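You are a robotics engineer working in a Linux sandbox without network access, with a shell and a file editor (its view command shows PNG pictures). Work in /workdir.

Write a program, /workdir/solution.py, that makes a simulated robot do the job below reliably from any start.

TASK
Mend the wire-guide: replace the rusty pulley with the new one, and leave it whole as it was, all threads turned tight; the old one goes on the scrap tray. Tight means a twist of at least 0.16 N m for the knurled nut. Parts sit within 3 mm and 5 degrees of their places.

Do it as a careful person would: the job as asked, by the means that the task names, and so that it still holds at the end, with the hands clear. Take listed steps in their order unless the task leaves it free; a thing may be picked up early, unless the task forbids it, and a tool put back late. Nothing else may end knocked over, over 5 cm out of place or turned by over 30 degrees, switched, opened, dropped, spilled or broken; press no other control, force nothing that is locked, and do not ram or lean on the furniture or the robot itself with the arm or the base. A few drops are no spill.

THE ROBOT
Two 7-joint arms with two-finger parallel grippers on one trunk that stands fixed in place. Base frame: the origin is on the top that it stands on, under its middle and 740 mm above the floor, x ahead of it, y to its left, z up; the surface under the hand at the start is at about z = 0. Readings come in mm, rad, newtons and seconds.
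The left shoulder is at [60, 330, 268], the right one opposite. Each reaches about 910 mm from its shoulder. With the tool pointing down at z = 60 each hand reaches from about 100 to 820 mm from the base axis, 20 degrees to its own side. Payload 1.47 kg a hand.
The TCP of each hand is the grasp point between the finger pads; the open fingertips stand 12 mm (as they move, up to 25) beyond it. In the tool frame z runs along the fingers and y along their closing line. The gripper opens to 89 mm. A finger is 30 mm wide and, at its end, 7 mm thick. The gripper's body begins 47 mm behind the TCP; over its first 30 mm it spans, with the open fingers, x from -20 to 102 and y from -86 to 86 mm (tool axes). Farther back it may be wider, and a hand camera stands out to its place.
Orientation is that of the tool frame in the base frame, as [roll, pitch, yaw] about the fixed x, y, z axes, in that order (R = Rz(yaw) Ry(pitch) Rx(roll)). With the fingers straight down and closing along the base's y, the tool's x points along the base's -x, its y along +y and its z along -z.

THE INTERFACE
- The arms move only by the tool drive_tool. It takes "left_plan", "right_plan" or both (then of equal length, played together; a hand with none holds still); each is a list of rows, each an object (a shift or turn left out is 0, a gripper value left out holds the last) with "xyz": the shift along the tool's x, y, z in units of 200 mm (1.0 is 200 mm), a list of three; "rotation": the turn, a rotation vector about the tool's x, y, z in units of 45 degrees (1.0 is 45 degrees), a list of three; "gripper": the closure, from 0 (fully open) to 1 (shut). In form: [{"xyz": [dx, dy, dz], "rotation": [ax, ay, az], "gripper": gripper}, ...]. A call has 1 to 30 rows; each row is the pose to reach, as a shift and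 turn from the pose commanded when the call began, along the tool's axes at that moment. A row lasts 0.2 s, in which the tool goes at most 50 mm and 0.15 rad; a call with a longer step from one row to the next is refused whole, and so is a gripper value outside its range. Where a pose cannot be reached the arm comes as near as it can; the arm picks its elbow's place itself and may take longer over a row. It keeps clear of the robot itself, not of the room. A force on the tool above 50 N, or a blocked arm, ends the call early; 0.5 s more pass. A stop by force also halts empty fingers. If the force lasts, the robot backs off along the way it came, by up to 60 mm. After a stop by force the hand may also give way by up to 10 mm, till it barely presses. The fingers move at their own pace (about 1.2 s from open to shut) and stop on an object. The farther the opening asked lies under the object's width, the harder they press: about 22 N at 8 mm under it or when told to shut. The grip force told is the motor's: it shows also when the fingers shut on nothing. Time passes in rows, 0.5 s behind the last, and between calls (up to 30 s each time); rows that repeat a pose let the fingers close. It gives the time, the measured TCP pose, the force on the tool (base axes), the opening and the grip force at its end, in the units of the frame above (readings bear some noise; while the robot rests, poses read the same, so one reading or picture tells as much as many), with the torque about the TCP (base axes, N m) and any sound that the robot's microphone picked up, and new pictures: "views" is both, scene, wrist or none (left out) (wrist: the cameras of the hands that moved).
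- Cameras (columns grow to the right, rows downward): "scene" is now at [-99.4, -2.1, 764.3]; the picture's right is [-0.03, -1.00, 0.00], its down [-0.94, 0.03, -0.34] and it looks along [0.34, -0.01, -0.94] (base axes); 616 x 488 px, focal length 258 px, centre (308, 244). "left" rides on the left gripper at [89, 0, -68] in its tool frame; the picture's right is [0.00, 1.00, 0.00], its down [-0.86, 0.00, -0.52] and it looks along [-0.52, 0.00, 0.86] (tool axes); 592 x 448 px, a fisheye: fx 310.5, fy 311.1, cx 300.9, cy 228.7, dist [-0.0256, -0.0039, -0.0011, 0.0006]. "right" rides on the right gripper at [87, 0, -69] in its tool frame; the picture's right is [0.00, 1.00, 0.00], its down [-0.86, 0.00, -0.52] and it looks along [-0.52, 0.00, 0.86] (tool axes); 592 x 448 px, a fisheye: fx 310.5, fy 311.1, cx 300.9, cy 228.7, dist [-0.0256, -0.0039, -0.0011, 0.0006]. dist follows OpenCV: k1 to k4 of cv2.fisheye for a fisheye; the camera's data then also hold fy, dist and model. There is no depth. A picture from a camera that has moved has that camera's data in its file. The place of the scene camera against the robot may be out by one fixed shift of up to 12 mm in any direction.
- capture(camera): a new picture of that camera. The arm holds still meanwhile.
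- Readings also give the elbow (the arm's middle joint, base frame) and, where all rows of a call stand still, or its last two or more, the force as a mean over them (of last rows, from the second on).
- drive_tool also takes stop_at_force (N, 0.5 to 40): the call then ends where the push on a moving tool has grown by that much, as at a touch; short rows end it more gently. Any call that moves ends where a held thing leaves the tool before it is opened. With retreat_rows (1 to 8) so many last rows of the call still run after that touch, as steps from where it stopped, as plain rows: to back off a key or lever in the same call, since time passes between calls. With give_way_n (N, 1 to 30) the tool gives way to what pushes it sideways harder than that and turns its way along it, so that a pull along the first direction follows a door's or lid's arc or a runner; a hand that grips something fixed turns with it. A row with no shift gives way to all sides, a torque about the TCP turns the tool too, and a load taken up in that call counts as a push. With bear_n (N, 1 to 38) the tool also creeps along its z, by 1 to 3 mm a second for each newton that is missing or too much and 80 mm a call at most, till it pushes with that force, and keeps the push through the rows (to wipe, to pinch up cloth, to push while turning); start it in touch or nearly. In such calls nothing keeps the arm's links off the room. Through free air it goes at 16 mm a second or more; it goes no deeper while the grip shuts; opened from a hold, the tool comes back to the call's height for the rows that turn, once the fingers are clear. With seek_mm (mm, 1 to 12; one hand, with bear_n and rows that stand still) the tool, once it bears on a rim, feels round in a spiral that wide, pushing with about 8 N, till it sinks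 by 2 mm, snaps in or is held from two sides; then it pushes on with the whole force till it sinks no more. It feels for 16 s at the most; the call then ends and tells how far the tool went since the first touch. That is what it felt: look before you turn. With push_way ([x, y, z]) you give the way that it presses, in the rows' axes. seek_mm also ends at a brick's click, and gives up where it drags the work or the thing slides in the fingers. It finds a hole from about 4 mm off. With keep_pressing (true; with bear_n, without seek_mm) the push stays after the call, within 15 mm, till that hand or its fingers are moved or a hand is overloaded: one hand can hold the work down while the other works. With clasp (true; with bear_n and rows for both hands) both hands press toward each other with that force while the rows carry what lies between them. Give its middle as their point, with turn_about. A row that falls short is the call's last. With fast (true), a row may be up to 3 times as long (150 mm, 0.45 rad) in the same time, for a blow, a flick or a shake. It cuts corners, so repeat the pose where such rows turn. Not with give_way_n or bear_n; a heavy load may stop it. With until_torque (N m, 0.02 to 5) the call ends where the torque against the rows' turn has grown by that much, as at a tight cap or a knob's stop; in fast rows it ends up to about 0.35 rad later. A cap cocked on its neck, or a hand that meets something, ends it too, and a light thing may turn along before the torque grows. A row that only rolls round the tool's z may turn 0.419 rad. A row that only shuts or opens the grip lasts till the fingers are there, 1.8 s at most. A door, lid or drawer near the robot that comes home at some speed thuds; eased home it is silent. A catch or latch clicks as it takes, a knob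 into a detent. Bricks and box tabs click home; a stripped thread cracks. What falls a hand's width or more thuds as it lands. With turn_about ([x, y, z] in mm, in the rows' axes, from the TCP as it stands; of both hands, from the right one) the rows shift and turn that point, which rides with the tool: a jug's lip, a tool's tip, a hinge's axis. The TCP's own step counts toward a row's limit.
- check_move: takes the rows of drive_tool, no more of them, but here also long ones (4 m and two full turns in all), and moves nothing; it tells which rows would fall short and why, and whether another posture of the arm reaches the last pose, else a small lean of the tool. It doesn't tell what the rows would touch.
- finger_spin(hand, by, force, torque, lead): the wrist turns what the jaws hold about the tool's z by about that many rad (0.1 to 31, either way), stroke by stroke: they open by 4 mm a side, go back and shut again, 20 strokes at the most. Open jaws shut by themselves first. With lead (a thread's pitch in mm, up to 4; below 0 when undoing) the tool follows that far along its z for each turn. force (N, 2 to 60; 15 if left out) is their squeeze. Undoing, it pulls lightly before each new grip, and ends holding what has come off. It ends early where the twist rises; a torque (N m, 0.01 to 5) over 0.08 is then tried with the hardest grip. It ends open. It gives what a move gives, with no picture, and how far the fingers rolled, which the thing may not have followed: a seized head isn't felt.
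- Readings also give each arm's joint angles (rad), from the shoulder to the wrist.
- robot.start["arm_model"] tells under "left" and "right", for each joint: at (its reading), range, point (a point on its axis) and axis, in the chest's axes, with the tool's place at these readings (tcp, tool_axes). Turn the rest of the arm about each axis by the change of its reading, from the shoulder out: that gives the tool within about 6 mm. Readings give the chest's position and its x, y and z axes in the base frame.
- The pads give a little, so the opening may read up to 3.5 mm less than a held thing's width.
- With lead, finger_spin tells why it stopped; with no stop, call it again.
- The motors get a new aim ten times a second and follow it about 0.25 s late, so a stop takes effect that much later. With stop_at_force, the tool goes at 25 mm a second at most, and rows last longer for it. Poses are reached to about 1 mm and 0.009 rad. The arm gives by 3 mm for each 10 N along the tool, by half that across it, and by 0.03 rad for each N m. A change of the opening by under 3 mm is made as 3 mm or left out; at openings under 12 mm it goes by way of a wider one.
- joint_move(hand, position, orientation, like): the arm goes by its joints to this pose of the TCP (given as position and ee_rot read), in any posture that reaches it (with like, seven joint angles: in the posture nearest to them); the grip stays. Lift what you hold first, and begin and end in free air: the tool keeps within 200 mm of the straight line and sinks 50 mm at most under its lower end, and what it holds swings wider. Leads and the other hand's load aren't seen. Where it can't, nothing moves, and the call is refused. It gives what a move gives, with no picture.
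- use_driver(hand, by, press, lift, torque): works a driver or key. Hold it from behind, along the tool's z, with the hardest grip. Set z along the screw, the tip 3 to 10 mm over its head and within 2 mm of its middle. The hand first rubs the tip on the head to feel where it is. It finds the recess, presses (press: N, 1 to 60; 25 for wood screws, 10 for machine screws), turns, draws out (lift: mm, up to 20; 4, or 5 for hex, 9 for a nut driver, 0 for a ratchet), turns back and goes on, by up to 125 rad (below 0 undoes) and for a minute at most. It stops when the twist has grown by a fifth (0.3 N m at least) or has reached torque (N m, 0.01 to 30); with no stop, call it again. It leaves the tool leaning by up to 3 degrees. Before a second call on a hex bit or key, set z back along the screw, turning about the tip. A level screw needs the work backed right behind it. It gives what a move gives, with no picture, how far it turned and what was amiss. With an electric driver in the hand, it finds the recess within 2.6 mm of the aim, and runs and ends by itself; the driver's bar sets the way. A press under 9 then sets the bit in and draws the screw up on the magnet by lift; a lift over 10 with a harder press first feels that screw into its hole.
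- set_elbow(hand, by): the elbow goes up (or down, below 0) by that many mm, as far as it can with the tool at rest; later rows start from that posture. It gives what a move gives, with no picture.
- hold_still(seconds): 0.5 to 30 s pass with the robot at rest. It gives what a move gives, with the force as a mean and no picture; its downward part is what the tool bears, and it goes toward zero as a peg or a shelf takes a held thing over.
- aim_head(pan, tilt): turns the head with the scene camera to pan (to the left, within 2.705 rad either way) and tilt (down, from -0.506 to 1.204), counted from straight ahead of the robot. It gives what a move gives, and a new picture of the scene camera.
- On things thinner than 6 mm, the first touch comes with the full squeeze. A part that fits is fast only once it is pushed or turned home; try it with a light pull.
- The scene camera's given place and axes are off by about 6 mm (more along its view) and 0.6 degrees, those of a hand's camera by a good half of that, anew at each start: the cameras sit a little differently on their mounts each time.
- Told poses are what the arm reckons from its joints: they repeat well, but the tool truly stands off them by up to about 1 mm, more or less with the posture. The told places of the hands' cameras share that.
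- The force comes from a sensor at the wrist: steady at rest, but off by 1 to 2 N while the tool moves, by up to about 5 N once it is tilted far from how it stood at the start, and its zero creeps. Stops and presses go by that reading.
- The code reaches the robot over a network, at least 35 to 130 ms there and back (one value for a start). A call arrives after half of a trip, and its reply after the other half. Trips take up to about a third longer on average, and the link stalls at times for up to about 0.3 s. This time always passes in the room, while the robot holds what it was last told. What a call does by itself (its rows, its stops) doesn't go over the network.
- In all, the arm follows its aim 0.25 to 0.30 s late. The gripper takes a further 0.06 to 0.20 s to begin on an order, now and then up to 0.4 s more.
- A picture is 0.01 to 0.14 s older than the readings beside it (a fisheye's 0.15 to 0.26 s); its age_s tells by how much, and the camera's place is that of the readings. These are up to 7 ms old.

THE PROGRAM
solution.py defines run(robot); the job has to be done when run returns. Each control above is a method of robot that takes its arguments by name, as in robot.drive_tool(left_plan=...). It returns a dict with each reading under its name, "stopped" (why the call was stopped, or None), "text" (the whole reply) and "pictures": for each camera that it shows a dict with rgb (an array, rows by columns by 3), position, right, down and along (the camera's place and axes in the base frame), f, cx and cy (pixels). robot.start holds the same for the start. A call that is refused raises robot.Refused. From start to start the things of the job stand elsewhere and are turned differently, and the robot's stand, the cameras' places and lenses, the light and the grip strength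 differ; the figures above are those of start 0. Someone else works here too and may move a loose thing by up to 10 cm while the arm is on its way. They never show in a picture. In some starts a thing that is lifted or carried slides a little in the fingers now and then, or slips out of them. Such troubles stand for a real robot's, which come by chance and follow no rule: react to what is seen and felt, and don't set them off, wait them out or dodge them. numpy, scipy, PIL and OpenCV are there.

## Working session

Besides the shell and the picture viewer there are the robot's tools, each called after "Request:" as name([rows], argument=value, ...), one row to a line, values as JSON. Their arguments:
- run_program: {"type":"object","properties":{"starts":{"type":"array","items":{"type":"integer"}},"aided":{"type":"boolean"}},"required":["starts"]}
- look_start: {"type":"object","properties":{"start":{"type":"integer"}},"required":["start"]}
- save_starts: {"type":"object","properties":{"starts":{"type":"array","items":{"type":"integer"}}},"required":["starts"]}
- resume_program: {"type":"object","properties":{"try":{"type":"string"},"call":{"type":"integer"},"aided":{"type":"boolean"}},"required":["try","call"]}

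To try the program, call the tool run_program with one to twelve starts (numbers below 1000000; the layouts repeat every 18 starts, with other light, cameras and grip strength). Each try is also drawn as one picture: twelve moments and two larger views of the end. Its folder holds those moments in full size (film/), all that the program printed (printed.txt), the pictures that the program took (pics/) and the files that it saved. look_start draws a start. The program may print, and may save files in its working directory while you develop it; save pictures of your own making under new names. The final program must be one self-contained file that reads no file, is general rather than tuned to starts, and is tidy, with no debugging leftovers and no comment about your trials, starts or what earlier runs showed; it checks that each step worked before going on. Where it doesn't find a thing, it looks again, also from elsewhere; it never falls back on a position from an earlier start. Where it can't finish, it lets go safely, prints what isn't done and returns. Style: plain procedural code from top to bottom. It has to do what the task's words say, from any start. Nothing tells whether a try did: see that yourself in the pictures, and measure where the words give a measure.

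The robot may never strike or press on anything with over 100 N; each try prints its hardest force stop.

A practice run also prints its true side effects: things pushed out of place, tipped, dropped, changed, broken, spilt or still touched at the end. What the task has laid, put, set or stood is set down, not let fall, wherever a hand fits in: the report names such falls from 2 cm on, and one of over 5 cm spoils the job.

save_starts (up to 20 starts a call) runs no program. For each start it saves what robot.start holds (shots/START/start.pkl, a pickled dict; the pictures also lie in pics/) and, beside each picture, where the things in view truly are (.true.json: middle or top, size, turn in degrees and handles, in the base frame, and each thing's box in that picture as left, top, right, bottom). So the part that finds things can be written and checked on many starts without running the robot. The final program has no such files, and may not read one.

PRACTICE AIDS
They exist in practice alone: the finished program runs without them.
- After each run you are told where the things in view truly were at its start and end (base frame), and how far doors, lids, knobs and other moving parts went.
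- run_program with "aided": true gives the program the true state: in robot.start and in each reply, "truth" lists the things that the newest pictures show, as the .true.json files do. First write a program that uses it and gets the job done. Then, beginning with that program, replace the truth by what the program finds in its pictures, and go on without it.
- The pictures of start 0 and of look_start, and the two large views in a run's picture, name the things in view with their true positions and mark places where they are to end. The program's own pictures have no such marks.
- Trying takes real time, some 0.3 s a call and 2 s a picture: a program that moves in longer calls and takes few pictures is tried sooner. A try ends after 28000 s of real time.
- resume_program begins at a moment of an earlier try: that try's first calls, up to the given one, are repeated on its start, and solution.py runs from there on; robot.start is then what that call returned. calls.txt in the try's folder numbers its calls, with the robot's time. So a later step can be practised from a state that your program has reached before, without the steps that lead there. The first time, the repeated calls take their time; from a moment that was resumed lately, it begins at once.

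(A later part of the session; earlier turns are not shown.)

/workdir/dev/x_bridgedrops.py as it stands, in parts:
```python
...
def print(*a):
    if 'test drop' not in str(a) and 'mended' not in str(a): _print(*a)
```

View /tmp/m.png

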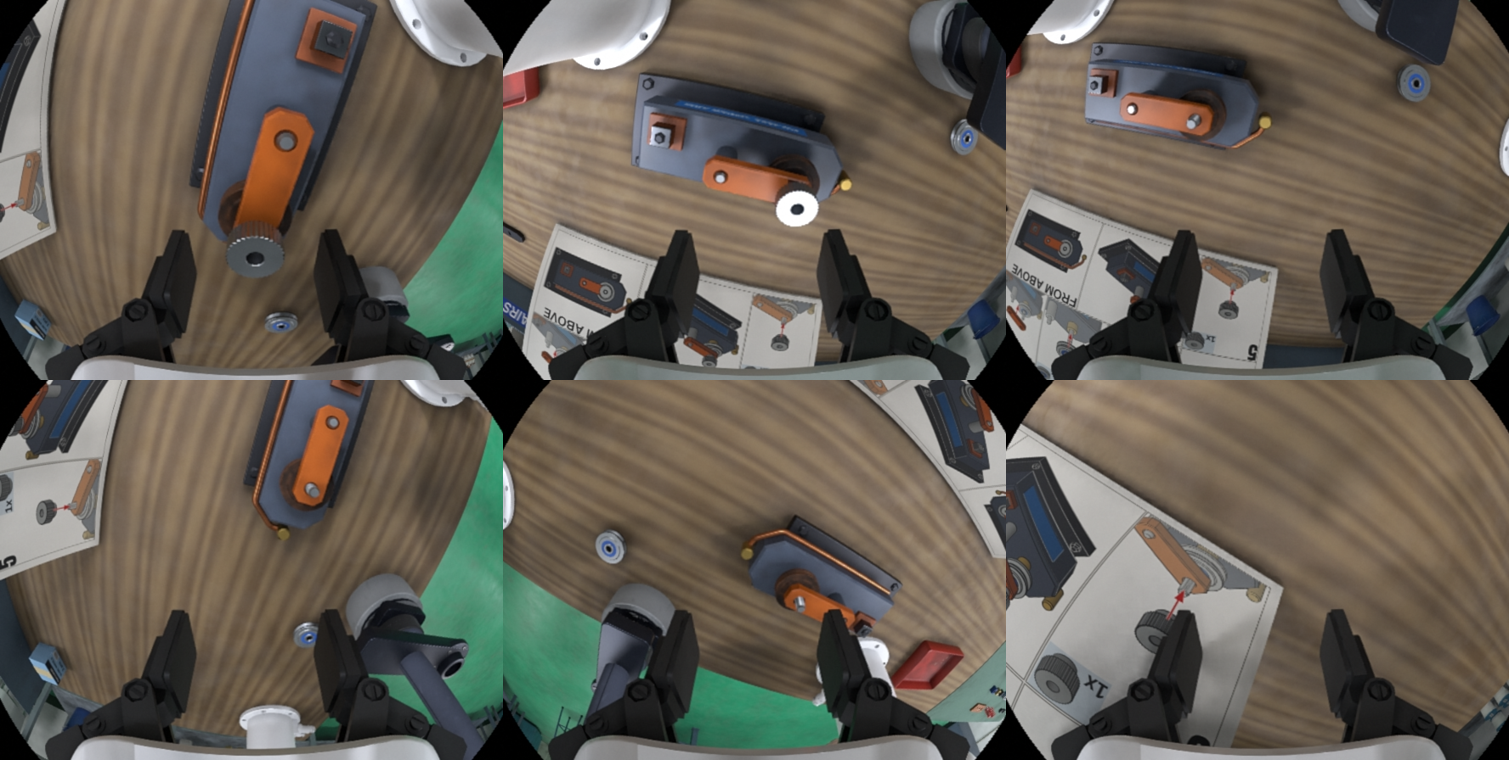

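View /workdir/runs/039_start511/film.png

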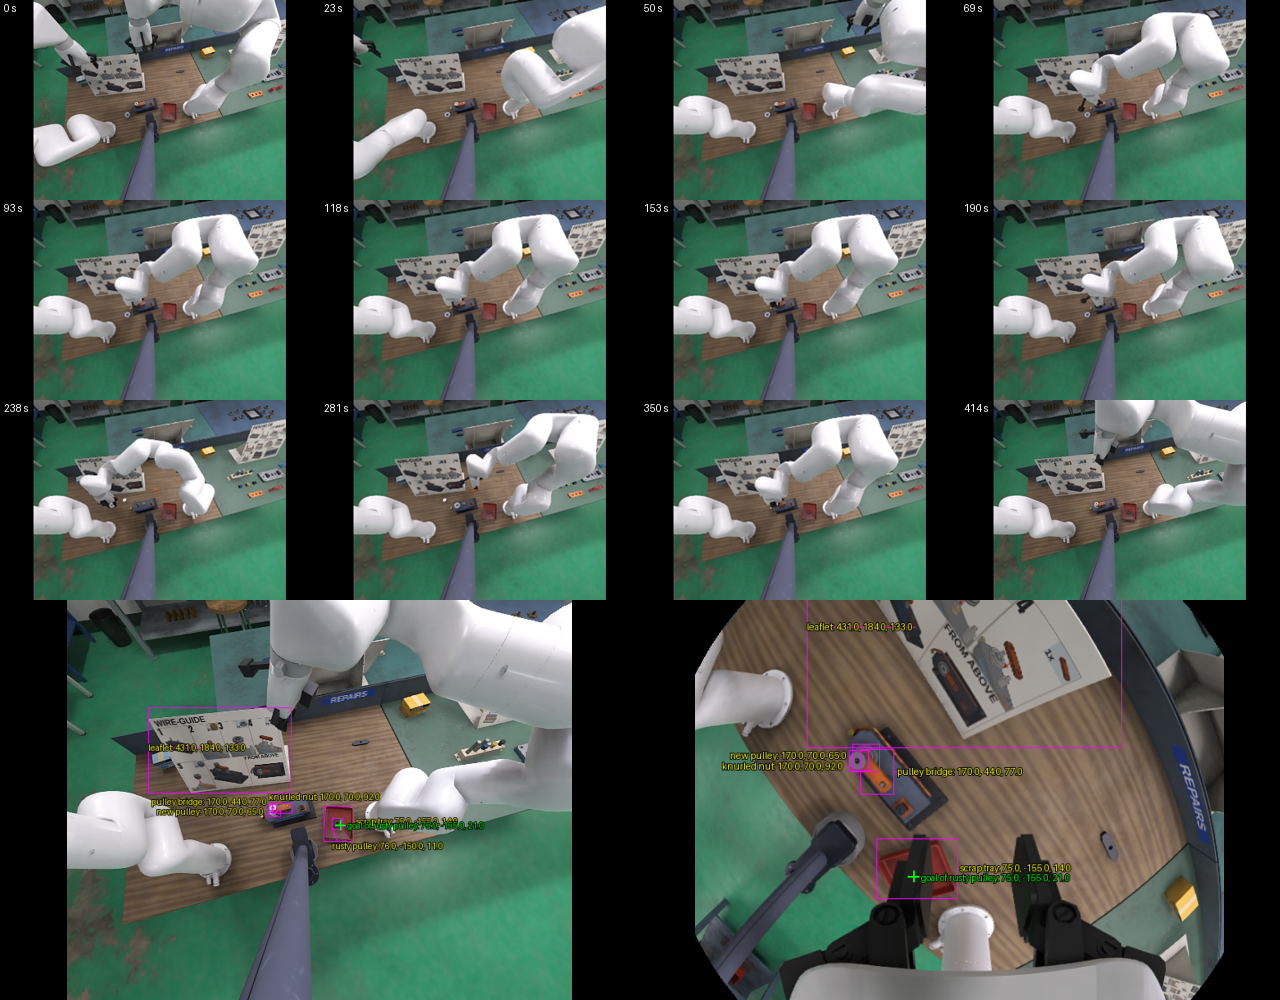

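Request:
run_program(starts=[512,513,514,515,516,517,518,519,520,521,522,523])

```text
start 512: the program ran to its end; ended at 411 s after 245 calls; force stops 0; side effects: none; picture: runs/040_start512/film.png
truly, at the start (base frame, mm): new pulley middle [274.0, 150.0, 7.0], turned 87.0 degrees; pulley bridge middle [170.0, 144.0, 77.0], turned -90.0 degrees; knurled nut middle [170.0, 170.0, 92.0], turned -90.0 degrees; rusty pulley middle [170.0, 170.0, 65.0], turned -90.0 degrees; scrap tray middle [164.0, -157.0, 14.0], turned 7.0 degrees; leaflet middle [474.0, 164.0, 133.0], turned -80.0 degrees; guide wheel carton middle [545.0, 600.0, 25.0], turned -82.0 degrees
truly, at the end (base frame, mm): new pulley middle [170.0, 170.0, 65.0], turned 57.0 degrees; pulley bridge middle [170.0, 144.0, 77.0], turned -90.0 degrees; knurled nut middle [170.0, 170.0, 92.0], turned -7.0 degrees; rusty pulley middle [170.0, -159.0, 11.0], turned 3.0 degrees; scrap tray middle [164.0, -157.0, 14.0], turned 7.0 degrees; leaflet middle [474.0, 164.0, 133.0], turned -80.0 degrees
The wire-guide is mended; the nut was turned to 0.25 N m.

start 513: the program ran to its end; ended at 436 s after 263 calls; force stops 0; side effects: none; picture: runs/040_start513/film.png
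truly, at the start (base frame, mm): new pulley middle [100.0, 128.0, 7.0], turned 11.0 degrees; pulley bridge middle [170.0, 144.0, 77.0], turned -90.0 degrees; knurled nut middle [170.0, 170.0, 92.0], turned -90.0 degrees; rusty pulley middle [170.0, 170.0, 65.0], turned -90.0 degrees; scrap tray middle [136.0, -108.0, 14.0], turned 32.0 degrees; leaflet middle [458.0, 63.0, 133.0], turned -93.0 degrees; guide wheel carton middle [545.0, 600.0, 25.0], turned -82.0 degrees; clamp strap middle [420.0, -270.0, 6.0], turned -93.0 degrees
truly, at the end (base frame, mm): new pulley middle [170.0, 170.0, 65.0], turned -137.0 degrees; pulley bridge middle [170.0, 144.0, 77.0], turned -90.0 degrees; knurled nut middle [170.0, 170.0, 92.0], turned 50.0 degrees; rusty pulley middle [137.0, -107.0, 11.0], turned 3.0 degrees; scrap tray middle [136.0, -108.0, 14.0], turned 32.0 degrees; leaflet middle [458.0, 63.0, 133.0], turned -93.0 degrees
The wire-guide is mended; the nut was turned to 0.26 N m.

start 514: the program ran to its end; ended at 418 s after 267 calls; force stops 0; side effects: none; picture: runs/040_start514/film.png
truly, at the start (base frame, mm): new pulley middle [240.0, 132.0, 7.0], turned 145.0 degrees; pulley bridge middle [170.0, 44.0, 77.0], turned -90.0 degrees; knurled nut middle [170.0, 70.0, 92.0], turned -90.0 degrees; rusty pulley middle [170.0, 70.0, 65.0], turned -90.0 degrees; scrap tray middle [296.0, -255.0, 14.0], turned 92.0 degrees; leaflet middle [455.0, 57.0, 133.0], turned -91.0 degrees; clamp strap middle [420.0, -370.0, 6.0], turned -93.0 degrees
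truly, at the end (base frame, mm): new pulley middle [170.0, 70.0, 65.0], turned 159.0 degrees; pulley bridge middle [170.0, 44.0, 77.0], turned -89.0 degrees; knurled nut middle [170.0, 70.0, 92.0], turned 68.0 degrees; rusty pulley middle [298.0, -251.0, 11.0], turned -103.0 degrees; scrap tray middle [296.0, -255.0, 14.0], turned 92.0 degrees; leaflet middle [455.0, 57.0, 133.0], turned -91.0 degrees
The wire-guide is mended; the nut was turned to 0.26 N m.

start 515: the program ran to its end; ended at 553 s after 377 calls; force stops 0; side effects: none; picture: runs/040_start515/film.png
truly, at the start (base frame, mm): new pulley middle [121.0, 221.0, 7.0], turned 171.0 degrees; pulley bridge middle [170.0, 44.0, 77.0], turned -90.0 degrees; knurled nut middle [170.0, 70.0, 92.0], turned -90.0 degrees; rusty pulley middle [170.0, 70.0, 65.0], turned -90.0 degrees; scrap tray middle [282.0, -186.0, 14.0], turned 130.0 degrees; leaflet middle [414.0, 153.0, 133.0], turned -103.0 degrees; guide wheel carton middle [545.0, 500.0, 25.0], turned -82.0 degrees; clamp strap middle [420.0, -370.0, 6.0], turned -93.0 degrees
truly, at the end (base frame, mm): pulley spacer middle [170.0, 70.0, 52.0], turned -90.0 degrees; new pulley middle [170.0, 70.0, 65.0], turned -175.0 degrees; pulley bridge middle [170.0, 44.0, 77.0], turned -90.0 degrees; knurled nut middle [170.0, 70.0, 92.0], turned 38.0 degrees; rusty pulley middle [280.0, -183.0, 11.0], turned -64.0 degrees; scrap tray middle [282.0, -186.0, 14.0], turned 130.0 degrees; leaflet middle [414.0, 153.0, 133.0], turned -103.0 degrees
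Could not put the bridge back: the bridge slipped out of the fingers
The wire-guide is mended; the nut was turned to 0.26 N m.

start 516: the program ran to its end; ended at 479 s after 299 calls; force stops 0; side effects: none; picture: runs/040_start516/film.png
truly, at the start (base frame, mm): new pulley middle [162.0, 360.0, 7.0], turned -85.0 degrees; pulley bridge middle [170.0, 144.0, 77.0], turned -90.0 degrees; knurled nut middle [170.0, 170.0, 92.0], turned -90.0 degrees; rusty pulley middle [170.0, 170.0, 65.0], turned -90.0 degrees; scrap tray middle [158.0, -142.0, 14.0], turned 21.0 degrees; leaflet middle [468.0, 165.0, 133.0], turned -93.0 degrees; guide wheel carton middle [545.0, 600.0, 25.0], turned -82.0 degrees; clamp strap middle [420.0, -270.0, 6.0], turned -93.0 degrees; leaflet middle [751.0, -230.0, 133.0], turned 90.0 degrees
truly, at the end (base frame, mm): pulley spacer middle [170.0, 170.0, 52.0], turned -90.0 degrees; new pulley middle [170.0, 170.0, 65.0], turned -55.0 degrees; pulley bridge middle [170.0, 144.0, 77.0], turned -90.0 degrees; knurled nut middle [170.0, 170.0, 92.0], turned 53.0 degrees; rusty pulley middle [162.0, -142.0, 11.0], turned 3.0 degrees; scrap tray middle [158.0, -142.0, 14.0], turned 21.0 degrees; leaflet middle [468.0, 165.0, 133.0], turned -93.0 degrees
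The wire-guide is mended; the nut was turned to 0.25 N m.

start 517: the program ran to its end; ended at 490 s after 288 calls; force stops 0; side effects: none; picture: runs/040_start517/film.png
truly, at the start (base frame, mm): new pulley middle [199.0, 379.0, 7.0], turned 108.0 degrees; pulley bridge middle [170.0, 144.0, 77.0], turned -90.0 degrees; knurled nut middle [170.0, 170.0, 92.0], turned -90.0 degrees; rusty pulley middle [170.0, 170.0, 65.0], turned -90.0 degrees; scrap tray middle [145.0, -88.0, 14.0], turned -64.0 degrees; leaflet middle [499.0, 110.0, 133.0], turned -88.0 degrees; guide wheel carton middle [545.0, 600.0, 25.0], turned -82.0 degrees; clamp strap middle [420.0, -270.0, 6.0], turned -93.0 degrees
truly, at the end (base frame, mm): new pulley middle [170.0, 170.0, 65.0], turned 70.0 degrees; pulley bridge middle [170.0, 144.0, 77.0], turned -90.0 degrees; knurled nut middle [170.0, 170.0, 92.0], turned 67.0 degrees; rusty pulley middle [145.0, -89.0, 11.0], turned -67.0 degrees; scrap tray middle [145.0, -88.0, 14.0], turned -64.0 degrees; leaflet middle [499.0, 110.0, 133.0], turned -88.0 degrees
Could not put the new pulley on: the new pulley slipped out of the fingers
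The wire-guide is mended; the nut was turned to 0.26 N m.

start 518: the program ran to its end; ended at 693 s after 471 calls; force stops 0; side effects: none; picture: runs/040_start518/film.png
truly, at the start (base frame, mm): pulley spacer middle [170.0, -130.0, 52.0], turned -90.0 degrees; new pulley middle [83.0, 69.0, 7.0], turned 48.0 degrees; pulley bridge middle [170.0, -156.0, 77.0], turned -90.0 degrees; knurled nut middle [170.0, -130.0, 92.0], turned -90.0 degrees; rusty pulley middle [170.0, -130.0, 65.0], turned -90.0 degrees; scrap tray middle [119.0, -497.0, 14.0], turned 11.0 degrees; clamp strap middle [420.0, -570.0, 6.0], turned -93.0 degrees; leaflet middle [458.0, -216.0, 133.0], turned -94.0 degrees; leaflet middle [751.0, -530.0, 133.0], turned 90.0 degrees
truly, at the end (base frame, mm): new pulley middle [170.0, -130.0, 65.0], turned 47.0 degrees; pulley bridge middle [170.0, -156.0, 77.0], turned -90.0 degrees; knurled nut middle [170.0, -130.0, 92.0], turned 64.0 degrees; rusty pulley middle [120.0, -496.0, 11.0], turned 145.0 degrees; scrap tray middle [119.0, -497.0, 14.0], turned 11.0 degrees; leaflet middle [458.0, -216.0, 133.0], turned -94.0 degrees
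The wire-guide is mended; the nut was turned to 0.25 N m.

start 519: the program ran to its end; ended at 481 s after 307 calls; force stops 0; side effects: none; picture: runs/040_start519/film.png
truly, at the start (base frame, mm): new pulley middle [92.0, 49.0, 7.0], turned 70.0 degrees; pulley bridge middle [170.0, 44.0, 77.0], turned -90.0 degrees; knurled nut middle [170.0, 70.0, 92.0], turned -90.0 degrees; rusty pulley middle [170.0, 70.0, 65.0], turned -90.0 degrees; scrap tray middle [69.0, -159.0, 14.0], turned -163.0 degrees; leaflet middle [382.0, 69.0, 133.0], turned -103.0 degrees; guide wheel carton middle [545.0, 500.0, 25.0], turned -82.0 degrees
truly, at the end (base frame, mm): new pulley middle [170.0, 70.0, 65.0], turned 10.0 degrees; pulley bridge middle [170.0, 44.0, 77.0], turned -90.0 degrees; knurled nut middle [170.0, 70.0, 92.0], turned 6.0 degrees; rusty pulley middle [68.0, -165.0, 11.0], turned -89.0 degrees; scrap tray middle [69.0, -159.0, 14.0], turned -163.0 degrees; leaflet middle [382.0, 69.0, 133.0], turned -103.0 degrees
The wire-guide is mended; the nut was turned to 0.25 N m.

start 520: the program ran to its end; ended at 523 s after 337 calls; force stops 0; side effects: none; picture: runs/040_start520/film.png
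truly, at the start (base frame, mm): new pulley middle [-3.0, 221.0, 7.0], turned 5.0 degrees; pulley bridge middle [170.0, 44.0, 77.0], turned -90.0 degrees; knurled nut middle [170.0, 70.0, 92.0], turned -90.0 degrees; rusty pulley middle [170.0, 70.0, 65.0], turned -90.0 degrees; scrap tray middle [151.0, -183.0, 14.0], turned -46.0 degrees; leaflet middle [490.0, -14.0, 133.0], turned -88.0 degrees; clamp strap middle [420.0, -370.0, 6.0], turned -93.0 degrees; guide wheel carton middle [545.0, 500.0, 25.0], turned -82.0 degrees
truly, at the end (base frame, mm): pulley spacer middle [170.0, 70.0, 52.0], turned -90.0 degrees; new pulley middle [170.0, 70.0, 65.0], turned -68.0 degrees; pulley bridge middle [170.0, 44.0, 77.0], turned -89.0 degrees; knurled nut middle [170.0, 70.0, 92.0], turned 67.0 degrees; rusty pulley middle [151.0, -183.0, 11.0], turned -121.0 degrees; scrap tray middle [151.0, -183.0, 14.0], turned -46.0 degrees; leaflet middle [490.0, -14.0, 133.0], turned -88.0 degrees
The wire-guide is mended; the nut was turned to 0.24 N m.

start 521: the program ran to its end; ended at 550 s after 423 calls; force stops 0; side effects: none; picture: runs/040_start521/film.png
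truly, at the start (base frame, mm): new pulley middle [90.0, 210.0, 7.0], turned 129.0 degrees; pulley bridge middle [170.0, -56.0, 77.0], turned -90.0 degrees; knurled nut middle [170.0, -30.0, 92.0], turned -90.0 degrees; rusty pulley middle [170.0, -30.0, 65.0], turned -90.0 degrees; scrap tray middle [223.0, -367.0, 14.0], turned -27.0 degrees; leaflet middle [394.0, -31.0, 133.0], turned -75.0 degrees; clamp strap middle [420.0, -470.0, 6.0], turned -93.0 degrees
truly, at the end (base frame, mm): new pulley middle [170.0, -30.0, 65.0], turned -119.0 degrees; pulley bridge middle [170.0, -56.0, 77.0], turned -90.0 degrees; knurled nut middle [170.0, -30.0, 92.0], turned 64.0 degrees; rusty pulley middle [228.0, -369.0, 11.0], turned -175.0 degrees; scrap tray middle [223.0, -367.0, 14.0], turned -27.0 degrees; leaflet middle [394.0, -31.0, 133.0], turned -75.0 degrees
The wire-guide is mended; the nut was turned to 0.29 N m.

start 522: the program ran to its end; ended at 520 s after 380 calls; force stops 0; side effects: none; picture: runs/040_start522/film.png
truly, at the start (base frame, mm): new pulley middle [74.0, 225.0, 7.0], turned 178.0 degrees; pulley bridge middle [170.0, 44.0, 77.0], turned -90.0 degrees; knurled nut middle [170.0, 70.0, 92.0], turned -90.0 degrees; rusty pulley middle [170.0, 70.0, 65.0], turned -90.0 degrees; scrap tray middle [203.0, -198.0, 14.0], turned -145.0 degrees; leaflet middle [474.0, 82.0, 133.0], turned -86.0 degrees; clamp strap middle [420.0, -370.0, 6.0], turned -93.0 degrees; guide wheel carton middle [545.0, 500.0, 25.0], turned -82.0 degrees
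truly, at the end (base frame, mm): pulley spacer middle [170.0, 70.0, 52.0], turned -90.0 degrees; new pulley middle [170.0, 70.0, 65.0], turned -153.0 degrees; pulley bridge middle [170.0, 44.0, 77.0], turned -90.0 degrees; knurled nut middle [170.0, 70.0, 92.0], turned 66.0 degrees; rusty pulley middle [202.0, -196.0, 11.0], turned -117.0 degrees; scrap tray middle [202.0, -198.0, 14.0], turned -145.0 degrees; leaflet middle [474.0, 82.0, 133.0], turned -86.0 degrees
The wire-guide is mended; the nut was turned to 0.26 N m.

start 523: the program ran to its end; ended at 402 s after 231 calls; force stops 0; side effects: none; picture: runs/040_start523/film.png
truly, at the start (base frame, mm): new pulley middle [459.0, -135.0, 7.0], turned -164.0 degrees; pulley bridge middle [380.0, 6.0, 77.0], turned 90.0 degrees; knurled nut middle [380.0, -20.0, 92.0], turned 90.0 degrees; rusty pulley middle [380.0, -20.0, 65.0], turned 90.0 degrees; scrap tray middle [399.0, 328.0, 14.0], turned -130.0 degrees; leaflet middle [203.0, -9.0, 133.0], turned 93.0 degrees
truly, at the end (base frame, mm): new pulley middle [380.0, -20.0, 65.0], turned 166.0 degrees; pulley bridge middle [380.0, 6.0, 77.0], turned 90.0 degrees; knurled nut middle [380.0, -20.0, 92.0], turned -101.0 degrees; rusty pulley middle [400.0, 327.0, 11.0], turned 78.0 degrees; scrap tray middle [399.0, 328.0, 14.0], turned -130.0 degrees; leaflet middle [203.0, -9.0, 133.0], turned 93.0 degrees; guide wheel carton middle [5.0, -450.0, 25.0], turned 98.0 degrees
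The wire-guide is mended; the nut was turned to 0.25 N m.
```

```bash
cd /workdir && cmp solution.py runs/040_start523/solution.py && cmp solution.py runs/039_start500/solution.py && echo "same file as tried"; grep -n -i -E "truth|debug|pickle|open\(|imwrite|start [0-9]" solution.py; grep -c "print(" solution.py; cat runs/039_*/printed.txt runs/040_*/printed.txt | sort | uniq -c | cut -c1-110
```

```text
same file as tried
3
      1 Could not put the bridge back: the bridge slipped out of the fingers
      1 Could not put the new pulley on: the fingers missed the new pulley
      2 Could not put the new pulley on: the new pulley slipped out of the fingers
      1 Could not take the bridge off: the bridge slipped out of the fingers
      6 Could not take the nut off: the nut is not to be seen
      1 Could not take the nut off: the nut slipped out of the fingers
      1 Not done: take the nut off; take the bridge off; put the rusty pulley on the tray; put the new pulley 
      3 The wire-guide is mended; the nut was turned to 0.24 N m.
     10 The wire-guide is mended; the nut was turned to 0.25 N m.
      6 The wire-guide is mended; the nut was turned to 0.26 N m.
      1 The wire-guide is mended; the nut was turned to 0.27 N m.
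      2 The wire-guide is mended; the nut was turned to 0.29 N m.
      1 The wire-guide is mended; the nut was turned to 0.33 N m.
```

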